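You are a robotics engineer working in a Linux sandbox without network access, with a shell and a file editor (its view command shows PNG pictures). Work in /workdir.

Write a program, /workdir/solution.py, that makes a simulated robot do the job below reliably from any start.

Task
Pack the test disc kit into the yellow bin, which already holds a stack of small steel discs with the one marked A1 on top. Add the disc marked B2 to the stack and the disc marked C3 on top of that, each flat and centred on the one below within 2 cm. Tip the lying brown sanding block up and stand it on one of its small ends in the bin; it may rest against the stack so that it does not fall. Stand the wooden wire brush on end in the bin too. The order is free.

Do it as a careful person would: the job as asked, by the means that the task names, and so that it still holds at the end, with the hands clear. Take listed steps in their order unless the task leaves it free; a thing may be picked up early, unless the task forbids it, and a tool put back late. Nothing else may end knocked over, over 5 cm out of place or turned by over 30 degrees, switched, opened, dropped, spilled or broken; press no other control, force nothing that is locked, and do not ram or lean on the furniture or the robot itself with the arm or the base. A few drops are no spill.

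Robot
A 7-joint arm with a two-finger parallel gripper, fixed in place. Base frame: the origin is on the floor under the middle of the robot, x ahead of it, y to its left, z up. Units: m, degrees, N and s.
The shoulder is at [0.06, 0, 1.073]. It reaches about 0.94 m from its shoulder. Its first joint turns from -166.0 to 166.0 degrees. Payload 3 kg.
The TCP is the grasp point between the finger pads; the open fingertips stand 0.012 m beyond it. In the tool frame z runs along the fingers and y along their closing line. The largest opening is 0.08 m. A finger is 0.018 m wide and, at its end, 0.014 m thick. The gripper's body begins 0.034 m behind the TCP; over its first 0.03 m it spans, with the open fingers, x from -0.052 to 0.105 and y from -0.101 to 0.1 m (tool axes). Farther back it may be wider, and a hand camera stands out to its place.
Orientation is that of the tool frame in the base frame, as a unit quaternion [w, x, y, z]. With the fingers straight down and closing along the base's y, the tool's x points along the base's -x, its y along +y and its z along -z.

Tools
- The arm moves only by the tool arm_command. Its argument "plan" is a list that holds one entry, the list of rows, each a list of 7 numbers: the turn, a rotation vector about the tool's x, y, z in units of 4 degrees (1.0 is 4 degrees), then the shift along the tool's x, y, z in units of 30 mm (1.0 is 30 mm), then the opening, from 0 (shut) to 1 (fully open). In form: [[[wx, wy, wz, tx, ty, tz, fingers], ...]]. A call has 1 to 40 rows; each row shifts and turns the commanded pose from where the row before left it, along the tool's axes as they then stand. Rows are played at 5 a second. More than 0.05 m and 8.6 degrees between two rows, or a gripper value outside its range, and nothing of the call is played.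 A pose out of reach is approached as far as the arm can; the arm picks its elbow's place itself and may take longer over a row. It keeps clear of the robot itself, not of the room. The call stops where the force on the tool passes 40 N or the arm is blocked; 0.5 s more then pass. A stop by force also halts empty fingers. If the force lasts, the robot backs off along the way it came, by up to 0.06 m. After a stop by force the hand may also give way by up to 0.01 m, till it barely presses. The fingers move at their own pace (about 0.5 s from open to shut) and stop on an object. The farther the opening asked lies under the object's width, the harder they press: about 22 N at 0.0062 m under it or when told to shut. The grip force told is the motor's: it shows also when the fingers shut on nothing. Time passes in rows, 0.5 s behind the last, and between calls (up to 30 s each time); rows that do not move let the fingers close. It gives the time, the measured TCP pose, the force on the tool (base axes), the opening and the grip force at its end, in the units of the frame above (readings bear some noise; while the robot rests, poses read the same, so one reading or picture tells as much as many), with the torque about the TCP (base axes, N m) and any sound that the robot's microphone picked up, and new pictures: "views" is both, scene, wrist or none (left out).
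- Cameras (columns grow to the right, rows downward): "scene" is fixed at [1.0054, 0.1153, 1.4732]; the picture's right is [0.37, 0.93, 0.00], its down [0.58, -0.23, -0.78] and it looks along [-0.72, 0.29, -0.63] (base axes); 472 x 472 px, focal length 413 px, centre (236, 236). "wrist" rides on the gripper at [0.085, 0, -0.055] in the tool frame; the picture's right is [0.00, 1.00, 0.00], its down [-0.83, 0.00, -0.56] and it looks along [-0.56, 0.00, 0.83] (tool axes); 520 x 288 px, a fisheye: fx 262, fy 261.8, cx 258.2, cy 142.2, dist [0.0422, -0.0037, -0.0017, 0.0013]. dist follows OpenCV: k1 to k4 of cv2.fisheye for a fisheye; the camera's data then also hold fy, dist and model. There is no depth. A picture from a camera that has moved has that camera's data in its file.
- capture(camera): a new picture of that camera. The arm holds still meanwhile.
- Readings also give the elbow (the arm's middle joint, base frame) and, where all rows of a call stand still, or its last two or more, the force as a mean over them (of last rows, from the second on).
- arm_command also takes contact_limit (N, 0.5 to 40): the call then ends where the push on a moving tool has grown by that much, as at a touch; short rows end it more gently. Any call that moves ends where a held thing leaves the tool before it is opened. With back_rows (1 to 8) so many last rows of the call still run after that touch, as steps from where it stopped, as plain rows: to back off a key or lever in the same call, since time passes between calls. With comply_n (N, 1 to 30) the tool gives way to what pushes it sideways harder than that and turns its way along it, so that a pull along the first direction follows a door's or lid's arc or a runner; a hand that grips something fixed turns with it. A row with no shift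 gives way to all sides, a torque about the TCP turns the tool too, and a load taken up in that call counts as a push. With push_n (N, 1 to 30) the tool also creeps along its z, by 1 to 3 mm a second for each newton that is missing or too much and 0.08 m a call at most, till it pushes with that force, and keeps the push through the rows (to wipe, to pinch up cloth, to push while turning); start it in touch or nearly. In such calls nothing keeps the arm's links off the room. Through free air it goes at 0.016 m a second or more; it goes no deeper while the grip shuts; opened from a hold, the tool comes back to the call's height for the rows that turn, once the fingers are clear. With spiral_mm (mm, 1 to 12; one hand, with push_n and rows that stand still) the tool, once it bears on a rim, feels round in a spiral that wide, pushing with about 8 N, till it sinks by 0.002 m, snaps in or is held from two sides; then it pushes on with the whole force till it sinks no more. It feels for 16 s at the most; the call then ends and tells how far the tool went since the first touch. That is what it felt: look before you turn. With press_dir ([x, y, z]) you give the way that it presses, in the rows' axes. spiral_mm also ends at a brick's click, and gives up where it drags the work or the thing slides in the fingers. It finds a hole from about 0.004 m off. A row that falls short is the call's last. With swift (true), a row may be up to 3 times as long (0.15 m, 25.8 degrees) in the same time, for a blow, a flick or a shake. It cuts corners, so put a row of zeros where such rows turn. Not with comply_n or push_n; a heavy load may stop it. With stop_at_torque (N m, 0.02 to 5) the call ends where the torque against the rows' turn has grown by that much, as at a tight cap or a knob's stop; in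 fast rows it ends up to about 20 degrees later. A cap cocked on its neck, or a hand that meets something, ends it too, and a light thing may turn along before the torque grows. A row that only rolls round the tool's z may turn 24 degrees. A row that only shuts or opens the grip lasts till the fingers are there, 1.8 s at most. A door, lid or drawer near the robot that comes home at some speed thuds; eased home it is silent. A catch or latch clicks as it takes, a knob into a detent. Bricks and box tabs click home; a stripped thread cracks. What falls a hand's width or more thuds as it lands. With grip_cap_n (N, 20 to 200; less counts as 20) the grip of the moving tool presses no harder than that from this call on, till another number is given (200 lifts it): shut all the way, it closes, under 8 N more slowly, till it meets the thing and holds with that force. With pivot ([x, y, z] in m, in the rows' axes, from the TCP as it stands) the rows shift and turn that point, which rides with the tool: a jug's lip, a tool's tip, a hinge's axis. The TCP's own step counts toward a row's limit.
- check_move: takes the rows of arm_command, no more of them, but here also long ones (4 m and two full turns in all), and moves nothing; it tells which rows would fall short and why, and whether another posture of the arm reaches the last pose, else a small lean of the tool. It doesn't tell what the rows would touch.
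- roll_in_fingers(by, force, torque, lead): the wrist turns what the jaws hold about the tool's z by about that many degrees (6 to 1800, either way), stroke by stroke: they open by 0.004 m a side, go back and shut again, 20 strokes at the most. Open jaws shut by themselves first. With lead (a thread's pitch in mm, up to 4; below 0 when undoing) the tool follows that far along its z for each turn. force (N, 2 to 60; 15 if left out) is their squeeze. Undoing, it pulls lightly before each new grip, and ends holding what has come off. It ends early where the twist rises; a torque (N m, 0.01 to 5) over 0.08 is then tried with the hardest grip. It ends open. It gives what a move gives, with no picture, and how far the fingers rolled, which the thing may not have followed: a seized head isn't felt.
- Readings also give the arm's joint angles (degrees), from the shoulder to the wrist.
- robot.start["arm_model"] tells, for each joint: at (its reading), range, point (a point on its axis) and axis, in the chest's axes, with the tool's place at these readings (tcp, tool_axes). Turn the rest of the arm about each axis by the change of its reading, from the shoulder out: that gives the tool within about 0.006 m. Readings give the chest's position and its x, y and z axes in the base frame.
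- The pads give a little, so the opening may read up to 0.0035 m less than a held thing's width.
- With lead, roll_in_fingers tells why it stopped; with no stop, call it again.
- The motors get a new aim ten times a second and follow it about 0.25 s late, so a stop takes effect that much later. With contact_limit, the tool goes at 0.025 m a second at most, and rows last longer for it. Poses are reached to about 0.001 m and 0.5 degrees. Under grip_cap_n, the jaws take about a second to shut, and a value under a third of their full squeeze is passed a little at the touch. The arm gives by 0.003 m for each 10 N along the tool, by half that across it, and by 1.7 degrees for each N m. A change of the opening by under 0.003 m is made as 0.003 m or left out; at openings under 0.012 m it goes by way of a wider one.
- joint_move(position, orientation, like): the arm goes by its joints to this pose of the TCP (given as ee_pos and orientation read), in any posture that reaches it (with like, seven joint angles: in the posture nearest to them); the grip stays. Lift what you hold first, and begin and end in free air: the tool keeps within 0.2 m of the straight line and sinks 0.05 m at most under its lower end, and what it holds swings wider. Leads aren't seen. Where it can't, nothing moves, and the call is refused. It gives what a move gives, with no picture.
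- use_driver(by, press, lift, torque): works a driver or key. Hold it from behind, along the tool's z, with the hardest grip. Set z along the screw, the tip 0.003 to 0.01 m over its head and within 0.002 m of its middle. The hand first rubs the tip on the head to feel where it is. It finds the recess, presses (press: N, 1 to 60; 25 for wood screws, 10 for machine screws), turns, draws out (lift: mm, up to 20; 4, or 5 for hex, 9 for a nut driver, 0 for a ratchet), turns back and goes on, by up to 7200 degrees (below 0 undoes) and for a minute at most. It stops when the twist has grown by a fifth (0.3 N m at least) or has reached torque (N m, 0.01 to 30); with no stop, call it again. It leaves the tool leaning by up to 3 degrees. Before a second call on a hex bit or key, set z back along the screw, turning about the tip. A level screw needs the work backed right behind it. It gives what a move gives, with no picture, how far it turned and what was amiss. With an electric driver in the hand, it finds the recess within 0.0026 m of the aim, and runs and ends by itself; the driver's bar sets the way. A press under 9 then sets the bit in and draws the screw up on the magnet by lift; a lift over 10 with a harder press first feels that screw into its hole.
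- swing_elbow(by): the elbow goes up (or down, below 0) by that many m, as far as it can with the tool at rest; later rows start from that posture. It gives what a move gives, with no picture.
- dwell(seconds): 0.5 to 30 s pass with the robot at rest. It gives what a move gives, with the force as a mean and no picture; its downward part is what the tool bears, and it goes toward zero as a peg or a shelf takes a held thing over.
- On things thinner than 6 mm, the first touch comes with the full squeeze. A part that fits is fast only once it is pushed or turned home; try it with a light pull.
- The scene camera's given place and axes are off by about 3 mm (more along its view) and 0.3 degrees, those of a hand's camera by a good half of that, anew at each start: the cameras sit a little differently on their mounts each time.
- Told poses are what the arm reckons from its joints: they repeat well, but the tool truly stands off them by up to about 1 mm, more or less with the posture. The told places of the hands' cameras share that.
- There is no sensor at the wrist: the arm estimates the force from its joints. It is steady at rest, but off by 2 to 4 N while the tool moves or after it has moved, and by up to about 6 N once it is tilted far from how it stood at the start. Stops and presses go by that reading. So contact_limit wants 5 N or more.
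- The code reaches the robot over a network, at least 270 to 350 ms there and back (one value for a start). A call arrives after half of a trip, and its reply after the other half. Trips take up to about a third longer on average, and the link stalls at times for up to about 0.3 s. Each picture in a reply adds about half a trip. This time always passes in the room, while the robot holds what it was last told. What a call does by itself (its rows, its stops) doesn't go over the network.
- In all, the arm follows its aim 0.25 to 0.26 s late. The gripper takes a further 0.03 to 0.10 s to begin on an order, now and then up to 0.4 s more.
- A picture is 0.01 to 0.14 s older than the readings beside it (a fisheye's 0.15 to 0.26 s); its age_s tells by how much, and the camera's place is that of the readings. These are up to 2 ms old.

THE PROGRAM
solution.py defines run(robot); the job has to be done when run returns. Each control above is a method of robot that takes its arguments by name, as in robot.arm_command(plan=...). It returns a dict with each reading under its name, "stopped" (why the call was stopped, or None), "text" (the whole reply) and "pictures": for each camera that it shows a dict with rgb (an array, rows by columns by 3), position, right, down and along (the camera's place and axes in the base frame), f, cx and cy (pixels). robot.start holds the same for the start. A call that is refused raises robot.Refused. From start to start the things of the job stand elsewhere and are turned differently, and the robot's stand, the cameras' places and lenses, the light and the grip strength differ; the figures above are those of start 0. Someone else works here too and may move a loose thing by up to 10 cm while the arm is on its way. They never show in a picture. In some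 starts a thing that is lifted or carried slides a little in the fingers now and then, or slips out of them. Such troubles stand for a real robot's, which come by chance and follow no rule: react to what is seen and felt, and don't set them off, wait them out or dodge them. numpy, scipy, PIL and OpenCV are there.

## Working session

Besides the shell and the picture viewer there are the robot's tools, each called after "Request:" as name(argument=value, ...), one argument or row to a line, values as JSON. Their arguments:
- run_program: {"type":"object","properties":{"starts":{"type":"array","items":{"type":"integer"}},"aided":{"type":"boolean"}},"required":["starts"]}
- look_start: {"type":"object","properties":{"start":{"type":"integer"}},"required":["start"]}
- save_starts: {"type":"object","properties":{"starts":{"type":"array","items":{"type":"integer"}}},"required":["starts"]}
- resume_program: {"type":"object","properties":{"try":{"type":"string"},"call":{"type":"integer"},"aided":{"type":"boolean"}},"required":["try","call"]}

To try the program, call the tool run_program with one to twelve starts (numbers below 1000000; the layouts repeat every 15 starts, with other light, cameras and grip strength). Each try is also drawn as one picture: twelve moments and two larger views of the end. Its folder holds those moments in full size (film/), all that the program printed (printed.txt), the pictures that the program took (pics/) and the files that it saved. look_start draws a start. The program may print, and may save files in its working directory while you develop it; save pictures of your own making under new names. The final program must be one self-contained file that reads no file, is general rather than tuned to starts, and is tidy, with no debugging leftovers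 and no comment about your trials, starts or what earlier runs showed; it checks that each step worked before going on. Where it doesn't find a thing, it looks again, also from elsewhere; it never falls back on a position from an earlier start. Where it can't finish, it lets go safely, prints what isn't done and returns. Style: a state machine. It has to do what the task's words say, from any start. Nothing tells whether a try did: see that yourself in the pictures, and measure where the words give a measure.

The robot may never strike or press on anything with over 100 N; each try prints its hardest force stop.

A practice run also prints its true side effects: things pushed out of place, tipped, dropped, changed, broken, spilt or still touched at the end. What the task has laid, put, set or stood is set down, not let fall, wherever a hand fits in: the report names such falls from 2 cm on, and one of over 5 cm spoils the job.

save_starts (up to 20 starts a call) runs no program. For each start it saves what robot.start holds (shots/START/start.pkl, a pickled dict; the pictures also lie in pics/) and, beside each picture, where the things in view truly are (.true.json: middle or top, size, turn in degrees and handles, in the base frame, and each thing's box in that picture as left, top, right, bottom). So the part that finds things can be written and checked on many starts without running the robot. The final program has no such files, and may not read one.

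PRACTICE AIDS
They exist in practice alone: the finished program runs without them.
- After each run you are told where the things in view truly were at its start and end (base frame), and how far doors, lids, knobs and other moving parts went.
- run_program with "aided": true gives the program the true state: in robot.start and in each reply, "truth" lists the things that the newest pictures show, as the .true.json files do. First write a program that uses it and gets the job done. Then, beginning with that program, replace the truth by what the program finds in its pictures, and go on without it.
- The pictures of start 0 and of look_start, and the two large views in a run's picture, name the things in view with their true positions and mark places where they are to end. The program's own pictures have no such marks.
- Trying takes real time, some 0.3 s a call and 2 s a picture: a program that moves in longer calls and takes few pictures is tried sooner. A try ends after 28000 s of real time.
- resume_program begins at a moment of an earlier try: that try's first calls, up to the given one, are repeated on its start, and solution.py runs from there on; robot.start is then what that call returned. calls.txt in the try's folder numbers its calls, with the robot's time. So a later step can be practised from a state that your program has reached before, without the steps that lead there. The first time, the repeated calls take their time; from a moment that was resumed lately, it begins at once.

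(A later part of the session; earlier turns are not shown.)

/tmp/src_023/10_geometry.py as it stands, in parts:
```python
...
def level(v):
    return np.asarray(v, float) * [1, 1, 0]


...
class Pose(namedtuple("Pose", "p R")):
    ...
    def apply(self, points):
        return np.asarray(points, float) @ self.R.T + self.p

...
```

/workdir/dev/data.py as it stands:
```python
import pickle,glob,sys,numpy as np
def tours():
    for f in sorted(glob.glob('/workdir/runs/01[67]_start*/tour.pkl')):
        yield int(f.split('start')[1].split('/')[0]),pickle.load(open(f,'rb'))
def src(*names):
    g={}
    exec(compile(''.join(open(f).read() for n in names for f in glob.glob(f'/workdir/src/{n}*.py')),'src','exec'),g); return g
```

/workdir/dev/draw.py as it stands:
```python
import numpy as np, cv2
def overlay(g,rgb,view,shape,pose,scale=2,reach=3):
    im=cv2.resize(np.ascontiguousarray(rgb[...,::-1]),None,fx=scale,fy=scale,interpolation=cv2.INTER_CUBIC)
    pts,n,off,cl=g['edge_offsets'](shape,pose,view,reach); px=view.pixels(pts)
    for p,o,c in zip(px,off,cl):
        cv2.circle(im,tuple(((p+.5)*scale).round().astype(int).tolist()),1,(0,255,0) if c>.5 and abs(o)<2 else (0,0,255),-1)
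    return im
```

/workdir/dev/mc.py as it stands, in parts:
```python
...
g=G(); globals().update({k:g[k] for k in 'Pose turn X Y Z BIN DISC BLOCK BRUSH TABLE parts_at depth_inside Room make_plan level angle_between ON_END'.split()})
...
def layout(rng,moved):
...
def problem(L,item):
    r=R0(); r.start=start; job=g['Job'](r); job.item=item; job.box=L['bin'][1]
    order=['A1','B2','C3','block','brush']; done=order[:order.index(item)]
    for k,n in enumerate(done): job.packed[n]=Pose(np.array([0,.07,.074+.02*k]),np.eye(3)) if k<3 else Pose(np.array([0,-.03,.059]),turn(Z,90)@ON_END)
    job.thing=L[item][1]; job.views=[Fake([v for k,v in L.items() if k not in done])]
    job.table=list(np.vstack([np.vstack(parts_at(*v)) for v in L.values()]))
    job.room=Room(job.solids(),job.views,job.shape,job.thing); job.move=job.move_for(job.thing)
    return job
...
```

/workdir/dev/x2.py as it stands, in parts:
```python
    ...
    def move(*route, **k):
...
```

```bash
cd /workdir; cat src/50_job.py
```

```text
# ---------------------------------------------------------------------------- the job

ITEMS = {"B2": DISC, "C3": DISC, "block": BLOCK, "brush": BRUSH}
UNDER = {"B2": "A1", "C3": "B2"}
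TASKS = {"B2": "disc B2 is not on the stack", "C3": "disc C3 is not on the stack",
         "block": "the sanding block does not stand in the bin", "brush": "the wire brush does not stand in the bin"}
MAX_SETBACKS = 8
WORK_AREA = np.array([0.4, 0.4, TABLE])


class State(Enum):
    FIND_BIN = auto()
    SURVEY = auto()
    CHOOSE = auto()
    FIND = auto()
    PLAN = auto()
    DRAG = auto()
    GRASP = auto()
    LIFT = auto()
    CARRY = auto()
    SET_DOWN = auto()
    PUT_BACK = auto()
    CHECK = auto()
    FINISH = auto()
    END = auto()


class Job:
    """Each state is the method of its name and returns the next state."""

    def __init__(self, robot):
        self.robot, self.arm = robot, Arm(robot)
        self.eyes = Eyes(self.arm)
        self.box = None                                 # the bin's pose
        self.packed = {}                                # poses in the bin's frame, by name
        self.places = {item: [] for item in ITEMS}      # where to look first for each item
        self.table = []                                 # points known to lie over the table
        self.mislaid = set()                            # items that may lie any side up
        self.setbacks = Counter()
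        self.item = self.thing = self.views = self.room = self.move = self.chosen = self.held = self.goal = None
        self.banned = []

    def run(self):
        state = State.FIND_BIN
        while state is not State.END:
            state = self.step(state)
        undone = [task for item, task in TASKS.items() if item not in self.packed]
        print("Not done: " + "; ".join(undone) + "." if undone else "The kit is packed.")

    def step(self, state):
        try:
            return getattr(self, state.name.lower())()
        except (self.robot.Refused, RuntimeError, ValueError) as fault:
            if state is State.FINISH:
                then = State.END
            elif state is State.PUT_BACK or not self.packed or self.setbacks[self.item] > MAX_SETBACKS:
                then = State.FINISH
            else:
                then = State.PUT_BACK if self.loaded() else State.CHOOSE
            return self.setback(f"{state.name} broke off ({fault})", then)

    # ---- what is known

    @property
    def shape(self):
        return ITEMS[self.item]

    def solids(self):
        inside = [(ITEMS.get(name, DISC), self.box @ pose) for name, pose in self.packed.items()]
        return [(BIN, self.box), *inside] if self.box else []

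    def free_air(self):
        return max([FREE_AIR] + [np.vstack(parts_at(*solid))[:, 2].max() + 0.07 for solid in self.solids()])

    def in_bin(self, point):
        return depth_inside(self.box.apply(BIN.parts[0]), point) > 0

    def loaded(self):
        return self.arm.opening == 0 and self.arm.width > 0.005

    def holding(self, within=0.006):
        return abs(self.arm.width - self.move.width) < within

    def rests(self, item, in_bin):
        """The heights and tilts at which the item may be at rest, the likeliest last."""
        ground = TABLE + BIN_FLOOR * in_bin
        if ITEMS[item] is DISC:
            on_stack = [self.box.p[2] + self.packed[UNDER[item]].p[2] + DISC_HEIGHT] if in_bin else []
            return [Pose(z * Z, np.eye(3)) for z in [ground + DISC_HEIGHT / 2, *on_stack]]
        if ITEMS[item] is BLOCK:
            return [Pose((ground + height / 2) * Z, tilt) for height, tilt in zip(BLOCK_SIZE, (ON_END, ON_SIDE, np.eye(3)))]
        rolls = ((0.013, -83), (0.013, 83)) * (item in self.mislaid) + ((0.02, 0),)
        return [Pose((ground + height) * Z, turn(X, roll)) for height, roll in rolls]

    def hover(self, tool):
        return above(tool, parts_at(self.shape, self.held))

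    def slope(self, tool):
        """How steeply the brush would hang from the tool at this pose."""
        return angle_between((tool @ self.held).R[:, 0], self.thing.R[:, 0])

    def setback(self, reason, then):
        print(f"{self.item or 'bin'}: {reason}")
        self.setbacks[self.item] += 1
        return then

    # ---- looking

    def look(self, target, offset, **options):
        return self.eyes.look(target, offset, self.free_air(), **options)

    def look_from_both_sides(self, target, side, height):
        views = [self.look(target, way * side + height * Z) for way in (-1, 1)]
        return [view for view in views if view]

    def wide_views(self):
        """The scene camera's view, then wrist views from high up all over the work area."""
        yield self.eyes.scene()
        for offset in [np.zeros(3), *ring(0.27, 0, 6)]:
            view = self.look(WORK_AREA + offset, 0.45 * Z)
            if view:
                yield view

    def candidates(self, item, view):
        """Points outside the bin where the view may show the item."""
        found = find_shape(ITEMS[item], self.rests(item, False)[-1], [view], WORK_AREA, 0.6)
        return [pose.p for score, pose in found if score > 0.36 and not self.in_bin(pose.p)]

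    def hints(self):
        yield from list(self.places[self.item])
        for view in self.wide_views():
            view.hide([self.box.apply(np.vstack(BIN.parts))] + [part for s in self.solids() for part in parts_at(*s)])
            yield from self.candidates(self.item, view)

    def identify(self, disc, view):
        """Reads the disc's mark, from nearer by where the first view does not show it clearly.
        A disc that shows none is the one that is missing."""
        mark = read_mark(disc, [view])
        if mark is None and self.arm.feel(above(self.arm.pose.shifted(-0.1 * Z), (), self.free_air() - 0.055)):
            mark = read_mark(disc, [self.eyes.wrist()])
        return self.item if mark is None and self.item in self.mislaid and fits(DISC, disc, [view]) > 0.88 else mark

    def still_at(self, thing, within, least_fit):
        """The thing's pose in a new wrist view, or None where it is not that near to this pose."""
        view = self.eyes.wrist()
        play = (0.005, 0.005, 0, 0, 0, 0 if self.shape is DISC else 3)
        seen = fit(self.shape, thing, [view], play, reaches=(14, 8, 5, 3, 2, 2))
        if fits(self.shape, seen, [view]) < least_fit or seen.gap(thing)[0] > within:
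            return None
        return None if self.shape is DISC and read_mark(seen, [view]) not in (None, self.item) else seen

    def measure_hold(self):
        """Finds how the thing sits in the fingers; returns the view, with that thing blanked out."""
        view, tool = self.eyes.wrist(), self.arm.pose
        guess = tool @ self.held
        if self.shape is BRUSH:
            hinge = (tool @ self.chosen.grip.held).apply(BRUSH_GRIP)
            swings = [turn(tool.R[:, 1], by) @ guess.R for by in range(-45, 46)]
            guess = max([Pose(hinge - R @ BRUSH_GRIP, R) for R in swings], key=lambda hang: wood_match(hang, view))
        spin = 0 if self.shape is DISC else 2
        seen = fit(self.shape, guess, [view], (0.005, 0.001, 0.004, 1, 3, spin), tool.R, (16, 10, 6, 3, 3, 2, 2))
        if fits(self.shape, seen, [view]) > 0.6:
            self.held = tool.inverse() @ seen
        view.hide(parts_at(self.shape, tool @ self.held) + [(tool @ self.held).apply(BRISTLES)] * (self.shape is BRUSH))
        return view

    def aim(self, view):
        """Centres a disc's goal on the disc below; false where the view does not show the stack and
        the bin where they were."""
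        top = self.box @ self.packed[next(name for name in ("C3", "B2", "A1") if name in self.packed)]
        seen = fit(DISC, top, [view], (0.004, 0.004, 0, 0, 0, 0))
        stack, walls = agreement(DISC, seen, view), agreement(BIN, self.box, view)
        if self.shape is DISC and stack > 0.7:
            self.goal = Pose(seen.p + DISC_HEIGHT * Z, self.goal.R)
            return True
        return not (stack < 0.35 or walls < 0.35)

    # ---- states

    def find_bin(self):
        for wide in self.wide_views():
            spot = find_yellow(wide, WORK_AREA, 0.7)
            view = None if spot is None else self.look(spot, 0.45 * Z)
            for box in locate(BIN, [Pose(TABLE * Z, np.eye(3))], [view], spot) if view else []:
                self.box = box
                return State.CHECK if self.packed else State.SURVEY
        return self.setback("not found", State.FINISH)

    def survey(self):
        """Looks at the stack with the hand turned four ways."""
        centre = self.box.apply([0, 0.06, 0.08])
        views = [self.look(centre, 0.23 * Z, rolls=(roll - 20, roll, roll + 20)) for roll in range(0, 360, 90)]
        views = [view for view in views if view]
        tops = [Pose((TABLE + BIN_FLOOR + (count - 0.5) * DISC_HEIGHT) * Z, np.eye(3)) for count in range(2, 6)]
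        stack = self.eyes.calibrate(tops, centre, views)
        if stack:
            self.box = fit(BIN, self.box, views, ON_A_LEVEL, reaches=(20, 12, 6, 3, 2, 2))
        if not stack or fits(BIN, self.box, views) < 0.8:
            return self.setback("its stack was not made out", State.FIND_BIN if self.setbacks[None] < 3 else State.FINISH)
        self.packed["A1"] = self.box.inverse() @ stack
        self.table += list(self.box.apply(BIN.parts[0]))
        first = View(self.robot.start["pictures"]["scene"])
        self.places = {item: self.candidates(item, first) for item in ITEMS}
        return State.CHOOSE

    def choose(self):
        """An item that gives trouble waits for the others, but the tall brush always comes last."""
        ready = [item for item in ITEMS if item not in self.packed and UNDER.get(item, "A1") in self.packed
                 and self.setbacks[item] < MAX_SETBACKS]
        if not ready:
            return State.FINISH
        item = min(ready, key=lambda item: (item == "brush", self.setbacks[item] > MAX_SETBACKS / 2))
        if item != self.item:
            self.item, self.banned = item, []
        return State.FIND

    def find(self):
        if self.arm.opening < FULL_OPENING:
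            self.arm.set_fingers(FULL_OPENING)
        tried = []
        for hint in self.hints():
            if any(np.linalg.norm(level(hint - point)) < 0.03 for point in tried):
                continue
            tried.append(hint)
            view = self.look(level(hint) + (TABLE + 0.02) * Z, (0.29 if self.shape is DISC else 0.34) * Z)
            for thing in locate(self.shape, self.rests(self.item, self.in_bin(hint)), [view], hint) if view else []:
                mark = self.identify(thing, view) if self.shape is DISC else self.item
                if mark:
                    self.places[mark] = [thing.p]
                    self.table += list(np.vstack(parts_at(self.shape, thing)))
                    tried.append(thing.p)
                if mark == self.item:
                    self.thing, self.views = thing, [view]
                    return State.PLAN
        self.places[self.item] = []
        self.mislaid.add(self.item)
        self.setbacks[self.item] += 3
        return self.setback("not found", State.CHECK)

    def plan(self):
        centre = self.thing.apply(BRUSH_GRIP / 2) if self.shape is BRUSH else self.thing.p
        side = np.cross(Z, unit(level(centre - self.arm.model.shoulder)))
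        views = self.look_from_both_sides(centre, 0.1 * side, 0.35)
        thing = fit(self.shape, self.thing, views + self.views, ON_A_LEVEL)
        if not views or not max(agreement(self.shape, thing, view) for view in views) > 0.65:
            return self.setback("no longer where it was seen", State.CHOOSE)
        self.thing, self.room = thing, Room(self.solids(), views + self.views, self.shape, thing)
        self.move = self.move_for(thing)
        self.chosen = make_plan(self.arm.model, self.room, self.move, self.banned)
        lying = self.shape is not DISC and abs(thing.R[2, 0]) < 0.5 and not self.in_bin(thing.p)
        cramped = self.chosen and self.chosen.crowding > (1.2 if self.shape is BLOCK else 3)
        if lying and (not self.chosen or (cramped and self.setbacks[self.item] < MAX_SETBACKS / 2)):
            drag = drag_move(self.arm.model, self.room, self.move, thing, np.array(self.table))
            way = make_plan(self.arm.model, self.room, drag)
            if way:
                self.move, self.chosen = drag, way
                return State.DRAG
        if self.chosen:
            return State.GRASP
        self.banned = []
        self.setbacks[self.item] += 2
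        return self.setback("no room for the hand", State.CHOOSE)

    def move_for(self, thing):
        if self.shape is DISC:
            return stack_move(thing, self.box @ self.packed[UNDER[self.item]])
        if self.shape is BRUSH:
            return brush_move(thing, self.box, [pose for shape, pose in self.solids() if shape is DISC])
        if abs(thing.R[2, 0]) > 0.5:
            return block_move(thing, self.box)
        return tip_move(thing, free_spots(self.room, thing, np.array(self.table)))

    def approach(self):
        """Brings the open hand close to the thing and looks once more; the tool's pose for the grip.
        No pose of the hand is tried twice on a thing that stays where it is."""
        arm, thing, grip = self.arm, self.chosen.thing, self.chosen.grip
        tool = thing @ grip.tool
        self.banned.append(tool)
        arm.set_fingers(self.move.opening)
        high = above(overhead(tool), (), self.free_air())
        arrived = self.eyes.rise(self.free_air()) and arm.jump(high, self.chosen.posture) and arm.feel(backed_off(tool))
        seen = arrived and self.still_at(thing, 0.012, 0.75)
        if not seen:
            return None
        self.thing = seen
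        return seen @ grip.tool

    def withdraw(self):
        """Takes the open hand back along the fingers and then up."""
        self.arm.move(backed_off(self.arm.pose), speed=0.08)
        self.eyes.rise(self.free_air())

    def let_go(self):
        self.arm.set_fingers(self.move.opening, rows=6)
        self.withdraw()

    def drag(self):
        arm, tool = self.arm, self.approach()
        if tool is None:
            return self.setback("could not get at it", State.CHECK)
        cost, _ = weigh_goals(arm.model, self.room, self.move, self.chosen.grip.held)
        goal = self.move.goals[cost.argmin()][1]
        if arm.feel(backed_off(tool, 0.01)) and self.still_at(self.thing, 0.008, 0.5):
            arm.feel(backed_off(tool, -0.006), speed=0.012, limit=6)
        if abs(arm.pose.p[2] - tool.p[2]) < 0.005:
            arm.move((goal @ self.chosen.grip.tool).at_height(arm.pose.p[2]), speed=0.04, push_n=8)
            self.places[self.item] = [goal.p]
        self.withdraw()
        return self.setback("drawn into the open", State.CHOOSE)

    def grasp(self):
        arm, tool = self.arm, self.approach()
        if tool is None:
            return self.setback("could not get at it, or it has moved", State.CHECK)
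        if not arm.feel(backed_off(tool, APPROACH - 0.005), tool):
            self.withdraw()
            return self.setback("the hand met something", State.CHECK)
        if self.still_at(self.thing, 0.018 if self.shape is BRUSH else 0.008, 0.5):
            self.held = self.chosen.grip.held
            arm.set_fingers(0, rows=8, grip_cap_n=20 if self.shape is BRUSH else 200)
            if self.holding(0.0025):
                return State.LIFT
            arm.set_fingers(self.move.opening)
        self.withdraw()
        return self.setback("not between the fingers", State.CHOOSE)

    def lost(self):
        self.places[self.item] = [self.arm.pose.apply(self.held.p)]
        self.mislaid.add(self.item)
        self.arm.set_fingers(self.move.opening)
        return self.setback("slipped out of the fingers", State.CHECK)

    def lift(self):
        """Where the brush has swung less than planned, the hand tilts on by the rest."""
        arm, grip = self.arm, self.chosen.grip
        arm.move(*lift_route(self.shape, self.thing, grip, arm.model.shoulder), speed=0.1)
        if not self.holding():
            return self.lost()
        self.measure_hold()
        if grip.swings:
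            hanging = (arm.pose @ self.held).R
            tilted = Pose(arm.pose.p, hanging @ grip.held.R.T)
            if angle_between(hanging[:, 0], -Z) > BRUSH_SAG + 8 and arm.strain_along(tilted) < STRAIN_LIMIT:
                arm.move(tilted)
                self.measure_hold()
        return State.CARRY

    def transport(self, tool):
        """Carries the load to above the pose, turning the short or the long way round, else by the joints."""
        arm, hover = self.arm, self.hover(tool)
        height = max(arm.pose.p[2], hover.p[2])
        start, end = arm.pose.at_height(height), hover.at_height(height)
        extra = -360 * np.sign(rotation_vector(end.R @ start.R.T)[2])
        long_way = [start.towards(end, share).turned(turn(Z, extra * share)) for share in np.arange(1, 13) / 12]
        for route in ([start, end, hover], [start, *long_way, hover]):
            if arm.strain_along(*route, tool) < 1.2 * STRAIN_LIMIT and arm.can_follow(*route):
                if arm.move(*route) and arm.strain_along(tool) < 1.5 * STRAIN_LIMIT:
                    return True
                break
        posture = arm.model.solve([tool])[0][0]
        return (self.holding() and arm.move(arm.pose.at_height(height + 0.06))
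                and arm.jump(end.shifted(0.06 * Z), posture) and arm.move(hover))

    def carry(self):
        arm, held = self.arm, self.held
        cost, postures = weigh_goals(arm.model, self.room, self.move, held)
        if not np.isfinite(cost).any() or self.setbacks[self.item] >= MAX_SETBACKS:
            return self.setback("cannot be put down as it is held", State.PUT_BACK)
        best = np.argmin(cost + travel(arm.joints, postures))
        extra, self.goal = self.move.goals[best]
        self.move.goals[best] = (extra + 0.5, self.goal)    # a second try will favour another goal
        arrived = self.transport(self.goal @ held.inverse())
        if not self.holding():
            return self.lost()
        view = self.measure_hold()
        if not arrived:
            return self.setback("could not be carried there", State.CARRY)
        if np.any(np.array(held.gap(self.held)) > (0.012, 6)):
            return self.setback("has shifted in the fingers", State.CARRY)
        if self.in_bin(self.goal.p) and not self.aim(view):
            return self.setback("the bin is not where it was", State.PUT_BACK)
        return State.SET_DOWN

    def set_down(self):
        arm, goal, tool = self.arm, self.goal, self.goal @ self.held.inverse()
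        hover, doubt = self.hover(tool), (0.025 if self.shape is BRUSH else 0.012) * Z
        clear = arm.move(hover, speed=0.06) and arm.feel(tool.shifted(doubt), limit=6)
        landed = clear and not arm.feel(tool.shifted(-doubt), speed=0.012, limit=5) and arm.reading["stopped"]
        if not self.holding():
            return self.lost()
        if not landed:
            arm.move(hover, speed=0.06)
            self.measure_hold()
            return self.setback("did not land where it should", State.CARRY)
        self.let_go()
        self.places[self.item], self.banned = [goal.p], []
        if not self.in_bin(goal.p):
            self.setbacks[self.item] += 1
            return State.CHOOSE
        self.packed[self.item] = self.box.inverse() @ goal
        return State.CHECK

    def put_back(self):
        """Sets the thing down where it was taken.  The brush lands on its head and is laid down about it."""
        arm, grip = self.arm, self.chosen.grip
        tool = self.thing @ grip.tool
        if grip.swings:
            tool = handle_arc(self.thing, tool, grip, self.slope(tool))[-1]
        if not (self.transport(tool) or arm.move(self.hover(arm.pose), self.hover(tool))):
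            return self.setback("could not be carried back", State.FINISH)
        arm.feel(tool.shifted(-0.025 * Z), limit=6)
        for _ in range(5 if grip.swings else 0):
            self.measure_hold()
            if arm.feel(*handle_arc(arm.pose @ self.held, arm.pose, grip, -self.slope(arm.pose))):
                break
        self.let_go()
        return State.CHECK

    def check(self):
        """Looks into the bin and keeps as packed only what stands there as it should."""
        views = self.look_from_both_sides(self.box.apply([0, 0.02, 0.1]), 0.09 * self.box.R[:, 0], 0.28)
        box = fit(BIN, self.box, views, ON_A_LEVEL, reaches=(14, 8, 5, 3, 2, 2))
        if fits(BIN, box, views) < 0.75:
            return self.setback("the bin has moved", State.FIND_BIN if self.setbacks[self.item] < MAX_SETBACKS else State.FINISH)
        if box.gap(self.box)[0] > 0.0025 or box.gap(self.box)[1] > 1.2:
            self.box = box
        for item in [item for item in ITEMS if item in self.packed and not (item == "B2" and "C3" in self.packed)]:
            pose = self.seen_packed(item, views)
            if pose:
                self.packed[item] = self.box.inverse() @ pose
            else:
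                self.places[item] = [self.box.apply(self.packed.pop(item).p)]
                self.item = item
                self.setback("does not stand as it should", None)
        return State.CHOOSE

    def seen_packed(self, item, views):
        shape, pose = ITEMS[item], self.box @ self.packed[item]
        if shape is DISC:
            below = self.box @ self.packed[UNDER[item]]
            found = locate(DISC, [pose], views, pose.p, 0.06)
            return found[0] if found and np.linalg.norm(level(found[0].p - below.p)) < 0.012 else None
        guesses, most = [pose], 15
        if shape is BRUSH:
            foot, most = pose.apply(BRUSH_FOOT), 25
            guesses = [pose.turned(self.box.R @ turn(X, -back) @ turn(Y, aside) @ self.box.R.T, foot)
                       for back, aside in product((0, 5, 10), (-4, 0, 4))]
        seen = max([fit(shape, guess, views, (0.008, 0.008, 0.002, 4, 4, 8)) for guess in guesses],
                   key=lambda guess: fits(shape, guess, views))
        lean = angle_between(seen.R[:, 0], np.sign(seen.R[2, 0]) * Z)
        return seen if fits(shape, seen, views) > 0.5 and lean < most else None

    def finish(self):
        if self.loaded():
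            self.arm.feel(self.arm.pose.at_height(TABLE))
            self.let_go()
        self.eyes.rise(self.free_air())
        return State.END


def run(robot):
    Job(robot).run()
```

```bash
cd /workdir; ls runs | tail -30; cat dev/harness.py dev/x2.py dev/replay.py; cat runs/026_start3/printed.txt | head -40; nproc
```

```text
024_start2
024_start3
024_start4
024_start5
024_start6
024_start8
024_start9
025_start0
025_start1
025_start11
025_start12
025_start13
025_start14
025_start2
025_start3
025_start4
025_start7
025_start8
026_start1
026_start1005
026_start1007
026_start1009
026_start1010
026_start1011
026_start1012
026_start1014
026_start1016
026_start13
026_start14
026_start3


# ================= dev harness (never in the final file) =================
import pickle as _pickle, time as _time, traceback as _tb


class _Rec:
    def __init__(s, robot):
        s._r, s.start, s.Refused, s.log, s.truth = robot, robot.start, robot.Refused, [], {}
        s.out = open('trace.txt', 'w'); s.note(robot.start)
    def note(s, r):
        if r.get('truth'): s.truth = r['truth']
    def say(s, *a):
        print(*a, file=s.out, flush=True)
    def __getattr__(s, name):
        def call(**k):
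            try: r = getattr(s._r, name)(**k)
            except s.Refused as e:
                s.log.append((name, k, str(e))); s.say('   ', len(s.log), name, 'REFUSED', str(e)[:150]); raise
            s.log.append((name, k, r)); s.note(r)
            if r.get('stopped'): s.say('   ', len(s.log), name, 'STOP', r['stopped'][:60], r.get('ee_pos'), r.get('force'), r.get('gripper_width'))
            if 'heard' in r.get('text', ''): s.say('   ', len(s.log), 'SOUND')
            return r
        return call


_NAMES = {'disc': 'steel test disc', 'bin': 'parts bin'}


def _miss(rec, shape, pose):
    if not rec.truth: return ''
    c = [o for o in rec.truth if o['name'] == _NAMES.get(shape.name, shape.name)]
    p = pose.p + (0.062 * Z if shape is BIN else 0)
    if not c: return ''
    o = min(c, key=lambda o: np.linalg.norm(o['centre'] - p))
    return f"{np.round(1000 * (p - o['centre']), 1).tolist()} tilt {o['tilt']}"


def _layout(robot):
    """index of the layout, from the start's truth (aided experiments only)"""
    B = [(.11, .67), (.31, .47), (.25, .55), (.26, .47), (.23, .45), (.18, .51), (.18, .53), (.16, .53), (.24, .59), (.49, .36), (.07, .67), (.22, .40), (.24, .52), (.26, .49), (.29, .44)]
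    yaw = [179, 60, -125, 55, 45, -48, -158, 142, -105, -40, 45, 10, -138, 69, -176]
    b = [o for o in robot.start.get('truth') or [] if o['name'] == 'parts bin']
    return int(np.argmin([np.linalg.norm(np.subtract(p, b[0]['centre'][:2])) + abs(y - b[0]['yaw']) / 300 for p, y in zip(B, yaw)])) if b else None


def experiment(job, layout, rec): pass


def run(robot):
    rec = _Rec(robot); job = Job(rec); state = State.FIND_BIN; t0 = _time.time()
    global fits
    aim0 = Job.aim
    def aim(self, view):
        top = self.box @ self.packed[next(name for name in ("C3", "B2", "A1") if name in self.packed)]
        s = fit(DISC, top, [view], (0.004, 0.004, 0, 0, 0, 0))
        seen.append(f'AIM {agreement(DISC, s, view):.2f} {agreement(BIN, self.box, view):.2f} {np.round(1000 * (s.p - top.p)[:2], 1)}')
        return aim0(self, view)
    Job.aim = aim
    plain = fits
    seen = []
    def fits(shape, pose, views):
        v = plain(shape, pose, views); seen.append(f'{shape.name[:3]}{v:.2f}'); return v
    go0 = job.let_go
    def let_go():
        b = job.box.inverse() @ job.arm.pose @ job.held
        if job.shape is BRUSH: seen.append(f'foot {np.round(1000 * b.apply(BRUSH_FOOT), 1)} back {np.degrees(np.arcsin(-b.R[1, 0])):.1f}')
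        go0()
    job.let_go = let_go
    experiment(job, _layout(robot), rec)
    try:
        while state is not State.END:
            del seen[:]
            nxt = job.step(state); extra = ''
            if state is State.SURVEY and job.box: extra = f'mount {np.round(1000 * job.eyes.mount_error, 1)} bin {_miss(rec, BIN, job.box)} A1 {"A1" in job.packed and _miss(rec, DISC, job.box @ job.packed["A1"])}'
            if state in (State.FIND, State.PLAN, State.GRASP) and job.thing: extra = f'miss {_miss(rec, job.shape, job.thing)} w {job.arm.width}'
            if state is State.PLAN and job.chosen: extra += f' cost {job.chosen.cost:.2f} crowd {job.chosen.crowding:.2f} lean {angle_between((job.chosen.thing @ job.chosen.grip.tool).R[:, 2], -Z):.0f} held {np.round(job.chosen.grip.held.R[[0, 1], [0, 1]], 2)}'
            if state in (State.LIFT, State.CARRY):
                d = job.held @ job.chosen.grip.held.inverse()
                extra = f'miss {_miss(rec, job.shape, job.arm.pose @ job.held)} slid {np.round(1000 * (job.held.p - job.chosen.grip.held.p), 1)} {np.round(rotation_vector(d.R), 1)} w {job.arm.width}'
            if state is State.CHECK: extra = ' '.join(f'{k} {np.round(1000 * v.p).tolist()} {_miss(rec, ITEMS.get(k, DISC), job.box @ v)}' + (f' foot {np.round(1000 * v.apply(BRUSH_FOOT), 1)} back {np.degrees(np.arcsin(-v.R[1, 0])):.1f}' if k == 'brush' else '') for k, v in job.packed.items() if k == job.item)
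            if state is not State.CHOOSE: rec.say(len(rec.log), f't={job.arm.reading["clock"]:.0f}', job.item, state.name, '->', nxt.name, extra, ' '.join(seen[-5:]))
            state = nxt
    except Exception:
        rec.say(_tb.format_exc()); print(_tb.format_exc()[-600:])
    print('packed', list(job.packed))
    rec.say('real', round(_time.time() - t0))
    _pickle.dump((robot.start, rec.log), open('rec.pkl', 'wb'))


def experiment(job, layout, rec):
    """drops: (item, state, share of the route) per layout; blind scene camera; pushed bin"""
    todo = {3: [('brush', 'lift', 1.0)], 14: [('brush', 'lift', 0.9)], 13: [('brush', 'lift', 0.95)]}.get(layout, [])
    arm, move0, now = job.arm, job.arm.move, [None]
    step0 = job.step
    shove = {1: ('C3', 'grasp')}.get(layout)
    shove = [shove] if shove else []
    def step(state):
        now[0] = state.name.lower()
        if shove and shove[0] == (job.item, now[0]):
            shove.pop()
            R = job.box.R @ turn(Z, 90) @ DOWN
            side = 1 if layout == 1 else -1
            ps = [Pose(job.box.apply([side * 0.04, -0.02, 0.25]), R @ turn(Z, s)) for s in (0, 180)]
            q, st = arm.model.solve(ps); k = st.argmin()
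            arm.set_fingers(0); job.eyes.rise(job.free_air()); arm.jump(ps[k], q[k])
            low = ps[k].at_height(TABLE + 0.105)
            arm.feel(low); arm.move(low.shifted(side * 0.06 * job.box.R[:, 0]), speed=0.03)
            arm.move(arm.pose.shifted(-side * 0.01 * job.box.R[:, 0])); arm.move(arm.pose.at_height(TABLE + 0.25)); arm.set_fingers(0.08)
            rec.say('SHOVED')
        if layout in () and now[0] == 'choose' and not job.item: job.places = {k: [] for k in ITEMS}
        return step0(state)
    job.step = step
    if layout in ():
        scene0 = job.eyes.scene
        def scene():
            v = scene0()
            for a in v.layers.values(): a[:] = np.nan
            return v
        job.eyes.scene = scene
    def move(*route, **k):
        if not (todo and todo[0][:2] == (job.item, now[0]) and job.loaded()): return move0(*route, **k)
        share = todo.pop(0)[2]; poses, last = [], arm.pose
        for goal in route:
            poses += steps_between(last, goal, 0.01, 3); last = goal
        move0(*poses[:max(1, int(share * len(poses)))][::-2][::-1], **k)
        rec.say('DROP at', np.round(arm.pose.p, 3))
        arm.set_fingers(min(0.08, arm.width + 0.012), rows=5); arm.set_fingers(0)
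        arm.reading = dict(arm.reading, stopped='left')
        return False
    arm.move = move
import pickle,sys,glob,numpy as np,cv2
sys.path.insert(0,'/workdir/dev')
from data import src
from draw import overlay
from mont import mont
def G(): return src('10','15','20','22','30','40','45','50')
class Refused(Exception): pass
class Replay:
    Refused=Refused
    def __init__(s,run,pos=0):
        s.start,s.log=pickle.load(open(f'/workdir/runs/{run}/rec.pkl','rb')); s.pos=pos
    def __getattr__(s,name):
        def call(**k):
            n,kk,r=s.log[s.pos]
            assert n==name,(s.pos,n,name)
            s.pos+=1
            if isinstance(r,str): raise Refused(r)
            return r
        return call
    def reading(s,i):
        while i>=0:
            r=s.log[i][2]
            if isinstance(r,dict) and 'ee_pos' in r: return r
            i-=1
        return s.start
    def pic(s,i): return list(s.log[i][2]['pictures'].values())[0]
    def truth(s,i,name): return [o for o in s.log[i][2]['truth'] if o['name']==name]
    def view(s,g,i,mount=np.zeros(3)):
        r=s.reading(i); w,x,y,z=r['orientation']
        tool=g['Pose'](np.array(r['ee_pos']),g['Rotation'].from_quat([x,y,z,w]).as_matrix())
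        p=s.pic(i)
        return g['View'](p,[tool.apply(a) for a in g['finger_parts'](r['gripper_width'])] if p.get('model')=='fisheye' else (),np.array(mount))
def upto(run,calls,code=None):
    """replays whole states until the one that would pass `calls`; returns g, job, state"""
    g={}; f=code or f'/workdir/runs/{run}/solution.py'
    exec(compile(open(f).read(),f,'exec'),g)
    r=Replay(run); job=g['Job'](r); state=list(g['State'])[0]
    while r.pos<calls: state=getattr(job,state.name.lower())()
    return g,job,state
brush: slipped out of the fingers
brush: no room for the hand
brush: no room for the hand
brush: no room for the hand
packed ['A1', 'B2', 'C3', 'block']
2
```

```bash
cd /workdir; cat runs/026_start3/trace.txt | cut -c1-200 | tail -22; cat runs/026_start13/trace.txt | cut -c1-200 | tail -14; cat runs/026_start1/trace.txt | cut -c1-200 | tail -50; cat dev/mc.py
```

```text
102 t=198 block PLAN -> GRASP miss [0.6, -0.3, 0.0] tilt 90 w 0.0796 cost 0.54 crowd 0.00 lean 0 held [-0.  0.] 
109 t=215 block GRASP -> LIFT miss [0.1, -0.4, 0.0] tilt 90 w 0.0295 san1.00 san1.00
111 t=217 block LIFT -> CARRY miss [0.6, 0.8, -2.5] tilt 90 slid [-1.   0.1  0.9] [ 0.4 -0.1 -0.2] w 0.0295 san1.00
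114 t=222 block CARRY -> SET_DOWN miss [-0.1, 1.2, -0.5] tilt 90 slid [-0.4 -0.  -0.6] [ 0.6  0.4 -0.9] w 0.0295 san1.00 AIM 1.00 0.95 [-0.2 -0.6]
    117 arm_command STOP stopped in row 7: the force on the tool changed by as much a [0.2905, 0.4511, 0.9006] [-0.1, 2.0, 0.8] 0.0295
121 t=237 block SET_DOWN -> CHECK  
125 t=242 block CHECK -> CHOOSE block [-0.0, -31.0, 59.0] [1.2, -0.5, -0.1] tilt 90 bin0.96 dis1.00 dis0.26 san0.99 san0.99
128 t=247 brush FIND -> PLAN miss [0.0, 0.1, 0.0] tilt 0 w 0.0796 wir1.00 wir0.60
132 t=252 brush PLAN -> GRASP miss [0.2, 0.1, 0.0] tilt 0 w 0.0796 cost 1.18 crowd 0.09 lean 0 held [-0.21  1.  ] 
139 t=270 brush GRASP -> LIFT miss [1.2, 0.1, 0.0] tilt 0 w 0.0227 wir1.00 wir0.94
DROP at [0.493 0.417 1.195]
    141 SOUND
143 t=284 brush LIFT -> CHECK miss [88.8, -77.9, 274.1] tilt 0 slid [0. 0. 0.] [0. 0. 0.] w 0.0502 
147 t=289 brush CHECK -> CHOOSE  bin0.95 dis1.00 dis0.30 san1.00 san1.00
150 t=294 brush FIND -> PLAN miss [0.7, -0.7, 0.0] tilt 0 w 0.0799 wir0.37 wir1.00 wir0.56 wir0.36 wir0.55
154 t=300 brush PLAN -> CHOOSE miss [0.2, 0.3, 0.0] tilt 0 w 0.0799 
156 t=303 brush FIND -> PLAN miss [-0.4, 1.0, 0.0] tilt 0 w 0.0799 wir0.58 wir1.00 wir0.61 wir0.61 wir0.67
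160 t=309 brush PLAN -> CHOOSE miss [-0.2, 0.9, 0.0] tilt 0 w 0.0799 
162 t=316 brush FIND -> PLAN miss [-0.4, 0.8, 0.0] tilt 0 w 0.0799 wir0.66 wir1.00 wir0.60 wir0.60 wir0.69
166 t=322 brush PLAN -> CHOOSE miss [-0.0, 0.7, 0.0] tilt 0 w 0.0799 
166 t=322 brush FINISH -> END  
real 580
132 t=257 brush PLAN -> GRASP miss [-2.7, -0.2, 0.0] tilt 0 w 0.0795 cost 1.24 crowd 0.02 lean 15 held [-0.21  1.  ] 
139 t=281 brush GRASP -> LIFT miss [-0.6, -1.0, 0.0] tilt 0 w 0.0234 wir1.00 wir0.95
DROP at [0.515 0.435 1.194]
    141 SOUND
143 t=295 brush LIFT -> CHECK miss [123.4, -111.6, 275.5] tilt 83 slid [0. 0. 0.] [0. 0. 0.] w 0.0498 
147 t=301 brush CHECK -> CHOOSE  bin0.96 dis1.00 san1.00 san1.00
150 t=306 brush FIND -> PLAN miss [-0.3, 2.8, -1.0] tilt 83 w 0.0799 wir0.99 wir0.61 wir0.92 wir0.95 wir0.32
154 t=311 brush PLAN -> CHOOSE miss [0.2, 1.5, -1.0] tilt 83 w 0.0799 
156 t=315 brush FIND -> PLAN miss [0.3, 1.3, -1.0] tilt 83 w 0.0799 wir0.99 wir0.57 wir0.99 wir1.00 wir0.64
160 t=321 brush PLAN -> CHOOSE miss [0.2, 1.1, -1.0] tilt 83 w 0.0799 
162 t=325 brush FIND -> PLAN miss [0.1, 1.2, -1.0] tilt 83 w 0.0799 wir0.99 wir0.57 wir0.99 wir0.99 wir0.63
166 t=330 brush PLAN -> CHOOSE miss [0.2, 1.1, -1.0] tilt 83 w 0.0799 
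166 t=330 brush FINISH -> END  
real 584
32 t=54 B2 PLAN -> GRASP miss [-0.6, 0.4, 0.0] tilt 0 w 0.0799 cost 1.69 crowd 0.10 lean 18 held [-0.95  1.  ] 
39 t=73 B2 GRASP -> LIFT miss [0.0, 0.9, 0.0] tilt 0 w 0.0677 dis1.00 dis0.97
41 t=75 B2 LIFT -> CARRY miss [1.7, -0.0, -0.2] tilt 0 slid [-0.8 -0.3 -0.4] [ 0.1 -0.1 -0. ] w 0.0677 dis0.92
44 t=79 B2 CARRY -> SET_DOWN miss [1.2, -0.3, -0.2] tilt 0 slid [-0.9 -0.7 -0.4] [ 0.  -0.3  0. ] w 0.0677 dis1.00 AIM 1.00 0.49 [ 1.1 -0.3]
    47 arm_command STOP stopped in row 7: the force on the tool changed by as much a [0.245, 0.5051, 0.9032] [0.9, -0.7, -4.7] 0.0677
51 t=91 B2 SET_DOWN -> CHECK  
55 t=95 B2 CHECK -> CHOOSE B2 [-1.0, 73.0, 94.0] [-0.5, 0.2, 0.0] tilt 0 bin0.96 dis1.00
59 t=100 C3 FIND -> PLAN miss [2.0, 1.7, 0.0] tilt 0 w 0.0799 dis0.21 dis1.00 dis0.31 dis0.11 dis0.28
63 t=105 C3 PLAN -> GRASP miss [1.2, 1.8, 0.0] tilt 0 w 0.0799 cost 1.37 crowd 0.07 lean 0 held [-1.  1.] 
SHOVED
    75 arm_command STOP stopped in row 3: the force on the tool changed by as much a [0.4209, 0.594, 0.88] [1.0, -0.9, 1.8] 0.0799
78 t=144 C3 GRASP -> CHECK miss [-0.9, -0.5, 0.0] tilt 0 w 0.0799 dis0.95
82 t=152 C3 CHECK -> CHOOSE  bin0.91 dis1.00
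84 t=155 C3 FIND -> PLAN miss [-0.6, -0.1, 0.0] tilt 0 w 0.0799 dis1.00 dis0.52 dis0.14 dis0.22
88 t=160 C3 PLAN -> GRASP miss [-0.5, -0.1, 0.0] tilt 0 w 0.0799 cost 1.87 crowd 0.88 lean 9 held [-0.99  1.  ] 
92 t=172 C3 GRASP -> CHECK miss [-0.5, -0.1, 0.0] tilt 0 w 0.0799 dis0.38
98 t=180 C3 CHECK -> CHOOSE  bin0.96 dis1.00
100 t=182 C3 FIND -> PLAN miss [-0.5, -0.1, 0.0] tilt 0 w 0.0799 dis1.00 dis0.48 dis0.18 dis0.32
104 t=187 C3 PLAN -> CHOOSE miss [-0.5, -0.0, 0.0] tilt 0 w 0.0799 
106 t=192 block FIND -> PLAN miss [-0.3, -0.3, 0.0] tilt 0 w 0.0799 san0.38 san0.47 san1.00
110 t=196 block PLAN -> GRASP miss [-0.4, -0.2, 0.0] tilt 0 w 0.0799 cost 2.23 crowd 0.01 lean 45 held [-0.71  1.  ] 
117 t=217 block GRASP -> LIFT miss [0.5, 0.6, 0.0] tilt 0 w 0.0614 san1.00 san1.00
119 t=220 block LIFT -> CARRY miss [2.6, -0.9, -0.4] tilt 0 slid [-1.7 -0.5 -1.1] [0.3 0.8 0.5] w 0.0614 san1.00
122 t=228 block CARRY -> SET_DOWN miss [-0.1, 0.2, 2.6] tilt 91 slid [-0.7  0.1 -1.4] [-0.3 -0.2  0.6] w 0.0614 san1.00
    125 arm_command STOP stopped in row 6: the force on the tool changed by as much a [0.4297, 0.2695, 0.886] [-0.2, -2.1, 3.5] 0.0614
129 t=243 block SET_DOWN -> CHOOSE  
131 t=247 block FIND -> PLAN miss [-0.3, 0.2, 0.0] tilt 90 w 0.0795 san1.00 san0.63 san0.19
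135 t=251 block PLAN -> GRASP miss [-0.7, 0.1, 0.0] tilt 90 w 0.0795 cost 0.33 crowd 0.01 lean 0 held [-0.  0.] 
142 t=267 block GRASP -> LIFT miss [-0.5, 0.2, 0.0] tilt 90 w 0.0294 san1.00 san0.88
144 t=269 block LIFT -> CARRY miss [1.6, 1.7, -2.1] tilt 90 slid [-1.5 -0.2  2.4] [ 0.1  0.4 -0.7] w 0.0294 san1.00
147 t=273 block CARRY -> SET_DOWN miss [-1.4, 0.3, -0.4] tilt 89 slid [ 0.8 -0.1  0.3] [ 0.3  0.8 -0.8] w 0.0294 san1.00 AIM 1.00 0.97 [ 0.1 -0.4]
    150 arm_command STOP stopped in row 6: the force on the tool changed by as much a [0.3748, 0.4954, 0.9015] [0.5, -1.1, 2.5] 0.0294
154 t=288 block SET_DOWN -> CHECK  
158 t=293 block CHECK -> CHOOSE block [-1.0, -30.0, 59.0] [-1.0, -0.2, 0.3] tilt 90 bin0.97 dis1.00 san0.99 san0.99
161 t=297 C3 FIND -> PLAN miss [-0.5, 0.2, 0.0] tilt 0 w 0.0795 dis1.00 dis0.14 dis0.68 dis0.35
165 t=302 C3 PLAN -> GRASP miss [-0.2, 0.0, 0.0] tilt 0 w 0.0795 cost 6.85 crowd 5.53 lean 18 held [-0.95  1.  ] 
169 t=314 C3 GRASP -> CHECK miss [-0.2, 0.0, 0.0] tilt 0 w 0.0795 dis0.73
175 t=322 C3 CHECK -> CHOOSE  bin0.94 dis1.00 san1.00 san1.00
177 t=325 C3 FIND -> PLAN miss [-0.5, -0.2, 0.0] tilt 0 w 0.0795 dis1.00 dis0.46 dis0.22 dis0.34
181 t=330 C3 PLAN -> CHOOSE miss [-0.6, -0.0, 0.0] tilt 0 w 0.0795 
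183 t=333 brush FIND -> PLAN miss [-0.1, -0.5, 0.0] tilt 0 w 0.0795 wir1.00 wir0.64
187 t=339 brush PLAN -> GRASP miss [-0.0, -0.7, 0.0] tilt 0 w 0.0795 cost 2.13 crowd 1.64 lean 15 held [0.17 1.  ] 
194 t=358 brush GRASP -> LIFT miss [-0.5, -0.2, 0.0] tilt 0 w 0.0234 wir1.00 wir0.93
196 t=367 brush LIFT -> CARRY miss [0.6, -0.7, 0.4] tilt 58 slid [-0.4 -1.7  1.2] [ 0.9 -0.5  0.4] w 0.0224 wir0.89
199 t=371 brush CARRY -> SET_DOWN miss [-0.1, -0.7, 0.8] tilt 98 slid [-0.3 -1.9  1.2] [0.9 0.1 0.3] w 0.0224 wir0.93 AIM 1.00 1.00 [-0.2 -0.1]
    202 arm_command STOP stopped in row 12: the force on the tool changed by as much  [0.2355, 0.5775, 1.0457] [0.0, -1.5, 0.1] 0.0224
204 t=386 brush SET_DOWN -> CHECK  foot [52.3 84.9  5.6] back 9.4
210 t=392 brush CHECK -> CHOOSE brush [50.0, 99.0, 137.0] [1.9, -1.9, 0.4] tilt 101 foot [49.2 82.6  5.8] back 12.6 wir0.89 wir0.90 wir0.89 wir0.89 wir0.90
210 t=392 brush FINISH -> END  
real 659
"""planning Monte Carlo on made-up layouts: python dev/mc.py item n seed"""
import sys,pickle,time; sys.path.insert(0,'/workdir/dev')
from replay import *
g=G(); globals().update({k:g[k] for k in 'Pose turn X Y Z BIN DISC BLOCK BRUSH TABLE parts_at depth_inside Room make_plan level angle_between ON_END'.split()})
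start=Replay('022_start124').start
class R0: pass
def uv(u,v,z): return np.array([(u+v)/2**.5,(v-u)/2**.5,z])
def outline(shape,pose):
    P=np.vstack(parts_at(shape,pose)); h=g['ConvexHull'](P[:,:2]); c=P[h.vertices]
    return np.vstack([a+(b-a)*t for a,b in zip(c,np.roll(c,-1,0)) for t in np.linspace(0,1,8)])
def gap(a,b):
    A,B=outline(*a),outline(*b)
    if depth_inside(A,B).max()>0 or depth_inside(B,A).max()>0: return -1
    return np.linalg.norm((A[:,None]-B[None])[...,:2],axis=2).min()
RANGES={'bin':(BIN,(-.43,-.08),(.44,.6),0),'brush':(BRUSH,(-.17,.16),(.7,.88),.02),'block':(BLOCK,(-.11,.32),(.41,.6),.015),'B2':(DISC,(-.23,.26),(.47,.84),.01),'C3':(DISC,(-.23,.26),(.47,.84),.01)}
def layout(rng,moved):
    L={}
    for n,(s,ur,vr,z) in RANGES.items():
        while 1:
            p=Pose(uv(rng.uniform(*ur),rng.uniform(*vr),TABLE+z),turn(Z,rng.uniform(0,360)))
            if n==moved: p=p.shifted(turn(Z,rng.uniform(0,360))@X*rng.uniform(0,.1))
            if all(gap((s,p),o)>0.02 for o in L.values()) and np.linalg.norm(p.p[:2]-[.06,0])<.84: break
        L[n]=(s,p)
    return L
class Fake:
    def __init__(s,things): s.things=things
    def at(s,layer,grid):
        if layer=='blue': return np.zeros(grid.shape[:2])
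        return np.all([depth_inside(np.vstack(parts_at(*t)),grid)<-0.004 for t in s.things],axis=0)*1.0
def problem(L,item):
    r=R0(); r.start=start; job=g['Job'](r); job.item=item; job.box=L['bin'][1]
    order=['A1','B2','C3','block','brush']; done=order[:order.index(item)]
    for k,n in enumerate(done): job.packed[n]=Pose(np.array([0,.07,.074+.02*k]),np.eye(3)) if k<3 else Pose(np.array([0,-.03,.059]),turn(Z,90)@ON_END)
    job.thing=L[item][1]; job.views=[Fake([v for k,v in L.items() if k not in done])]
    job.table=list(np.vstack([np.vstack(parts_at(*v)) for v in L.values()]))
    job.room=Room(job.solids(),job.views,job.shape,job.thing); job.move=job.move_for(job.thing)
    return job
if __name__=='__main__':
    item,n,seed=sys.argv[1],int(sys.argv[2]),int(sys.argv[3]); bad=0; costs=[]; t=time.time()
    for k in range(seed,seed+n):
        L=layout(np.random.default_rng(k),item); job=problem(L,item); p=make_plan(job.arm.model,job.room,job.move); note=''
        if item in('block','brush') and (not p or p.crowding>(1.2 if item=='block' else 3)):
            d=make_plan(job.arm.model,job.room,g['drag_move'](job.arm.model,job.room,job.move,job.thing,np.array(job.table))); note='drag' if d else 'NO DRAG'; p=d or p
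        if not p or p.crowding>2.5 or note:
            bad+=not p; s=job.arm.model.shoulder
            print(k,'NONE' if not p else 'crowd %.1f'%p.crowding,note,'gap %.3f'%gap(L[item],L['bin']),'r %.2f'%np.linalg.norm(level(job.thing.p-s)),'yaw %.0f'%((g['heading'](job.thing.R[:,0])-g['heading'](job.thing.p-s)+180)%360-180),
                  'bin r %.2f yaw %.0f'%(np.linalg.norm(level(job.box.p-s)),(g['heading'](job.box.R[:,1])-g['heading'](job.box.p-s)+180)%360-180),flush=True)
        if p: costs.append(p.cost)
    print(item,'none',bad,'of',n,'cost',np.percentile(costs,[50,90,99]).round(2),'%.1fs each'%((time.time()-t)/n))
```

```bash
cd /workdir; export OMP_NUM_THREADS=1; (timeout 560 python dev/mc.py brush 150 0 > /tmp/mc_brush.txt 2>&1 &) ; timeout 280 python dev/mc.py B2 150 0 > /tmp/mc_b2.txt 2>&1; timeout 280 python dev/mc.py block 100 0 > /tmp/mc_block.txt 2>&1; cat /tmp/mc_brush.txt /tmp/mc_b2.txt /tmp/mc_block.txt
```

```text
2 crowd 0.0 drag gap 0.203 r 0.79 yaw -156 bin r 0.59 yaw -62
6 crowd 0.0 drag gap 0.166 r 0.81 yaw 177 bin r 0.53 yaw 146
15 NONE NO DRAG gap 0.220 r 0.82 yaw -124 bin r 0.58 yaw 145
55 NONE NO DRAG gap 0.051 r 0.77 yaw 62 bin r 0.57 yaw 105
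57 crowd 0.0 drag gap 0.266 r 0.79 yaw -165 bin r 0.53 yaw -38
64 NONE NO DRAG gap 0.090 r 0.81 yaw 138 bin r 0.50 yaw 52
74 crowd 0.0 drag gap 0.129 r 0.82 yaw 148 bin r 0.51 yaw -90
76 NONE NO DRAG gap 0.258 r 0.83 yaw -131 bin r 0.59 yaw -88
89 crowd 0.0 drag gap 0.041 r 0.73 yaw -93 bin r 0.59 yaw -79
98 crowd 2.0 drag gap 0.037 r 0.69 yaw 71 bin r 0.55 yaw 56
99 crowd 0.0 drag gap 0.268 r 0.80 yaw 164 bin r 0.57 yaw -162
100 crowd 0.6 drag gap 0.043 r 0.80 yaw 161 bin r 0.52 yaw 129
109 NONE NO DRAG gap 0.150 r 0.82 yaw 17 bin r 0.60 yaw -73
116 crowd 0.0 drag gap 0.359 r 0.78 yaw 174 bin r 0.68 yaw -8
118 NONE NO DRAG gap 0.030 r 0.79 yaw -19 bin r 0.57 yaw 130
119 NONE NO DRAG gap 0.072 r 0.81 yaw -48 bin r 0.53 yaw -35
126 crowd 0.0 drag gap 0.509 r 0.68 yaw 9 bin r 0.72 yaw 28
130 NONE NO DRAG gap 0.271 r 0.83 yaw 116 bin r 0.52 yaw 118
136 crowd 0.0 drag gap 0.285 r 0.82 yaw 132 bin r 0.59 yaw 41
138 crowd 0.0 drag gap 0.237 r 0.80 yaw 175 bin r 0.59 yaw -141
141 crowd 0.0 drag gap 0.191 r 0.80 yaw -143 bin r 0.60 yaw 25
146 crowd 0.0 drag gap 0.069 r 0.70 yaw -83 bin r 0.50 yaw 175
brush none 8 of 150 cost [0.67 1.59 2.63] 1.9s each
50 crowd 0.0 drag gap 0.054 r 0.53 yaw 3 bin r 0.57 yaw -138
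```

```bash
cd /workdir; export OMP_NUM_THREADS=1; cat > /tmp/diag.py <<'E'
import sys; sys.path.insert(0,'/workdir/dev')
from mc import *
from itertools import product
for k in map(int,sys.argv[1:]):
    L=layout(np.random.default_rng(k),'brush'); job=problem(L,'brush'); m=job.arm.model
    picks=list(product(job.move.likes,job.move.grips))
    cost,crowd,_=g['weigh_picks'](m,job.room,job.move,picks)
    s=m.shoulder; t=job.thing
    print(k,'r handle %.2f head %.2f'%tuple(np.linalg.norm(level(t.apply([x,0,0])-s)) for x in (-.11,.06)),'picks ok',np.isfinite(cost).reshape(-1,5).sum(0),'free',np.isfinite(crowd).sum(),
      'goals',[np.isfinite(g['weigh_goals'](m,job.room,job.move,gr.held)[0]).sum() for gr in job.move.grips[:5]],end=' ')
    d=g['drag_move'](m,job.room,job.move,t,np.array(job.table))
    c,cr,_=g['weigh_picks'](m,job.room,d,list(product(d.likes,d.grips)))
    print('drag goals',len(d.goals),'picks',c.round(1),cr.round(1))
E
python /tmp/diag.py 15 55 64 76 109 118 119 130 126
```

```text
15 r handle 0.89 head 0.79 picks ok [0 0 0 0 0] free 14 goals [np.int64(4), np.int64(4), np.int64(4), np.int64(4), np.int64(4)] drag goals 6 picks [inf inf] [0. 0.]
55 r handle 0.72 head 0.80 picks ok [0 0 0 0 0] free 7 goals [np.int64(4), np.int64(4), np.int64(4), np.int64(4), np.int64(4)] drag goals 2 picks [inf inf] [0. 0.]
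64 r handle 0.90 head 0.77 picks ok [0 0 0 0 0] free 15 goals [np.int64(4), np.int64(4), np.int64(4), np.int64(0), np.int64(0)] drag goals 6 picks [0.2 inf] [0. 0.]
76 r handle 0.91 head 0.80 picks ok [0 0 0 0 0] free 11 goals [np.int64(4), np.int64(4), np.int64(4), np.int64(4), np.int64(4)] drag goals 5 picks [inf inf] [0. 0.]
109 r handle 0.72 head 0.88 picks ok [0 0 0 0 0] free 48 goals [np.int64(3), np.int64(4), np.int64(4), np.int64(4), np.int64(4)] drag goals 6 picks [inf inf] [inf inf]
118 r handle 0.68 head 0.84 picks ok [0 0 0 0 0] free 36 goals [np.int64(4), np.int64(4), np.int64(4), np.int64(4), np.int64(4)] drag goals 3 picks [inf inf] [inf inf]
119 r handle 0.74 head 0.85 picks ok [0 0 0 0 0] free 0 goals [np.int64(2), np.int64(4), np.int64(4), np.int64(4), np.int64(4)] drag goals 3 picks [inf inf] [inf inf]
130 r handle 0.89 head 0.81 picks ok [0 0 0 0 0] free 9 goals [np.int64(4), np.int64(4), np.int64(4), np.int64(4), np.int64(4)] drag goals 6 picks [inf inf] [0. 0.]
126 r handle 0.57 head 0.74 picks ok [8 8 8 7 4] free 60 goals [np.int64(0), np.int64(0), np.int64(0), np.int64(0), np.int64(0)] drag goals 6 picks [0.1 0.1] [0. 0.]
```

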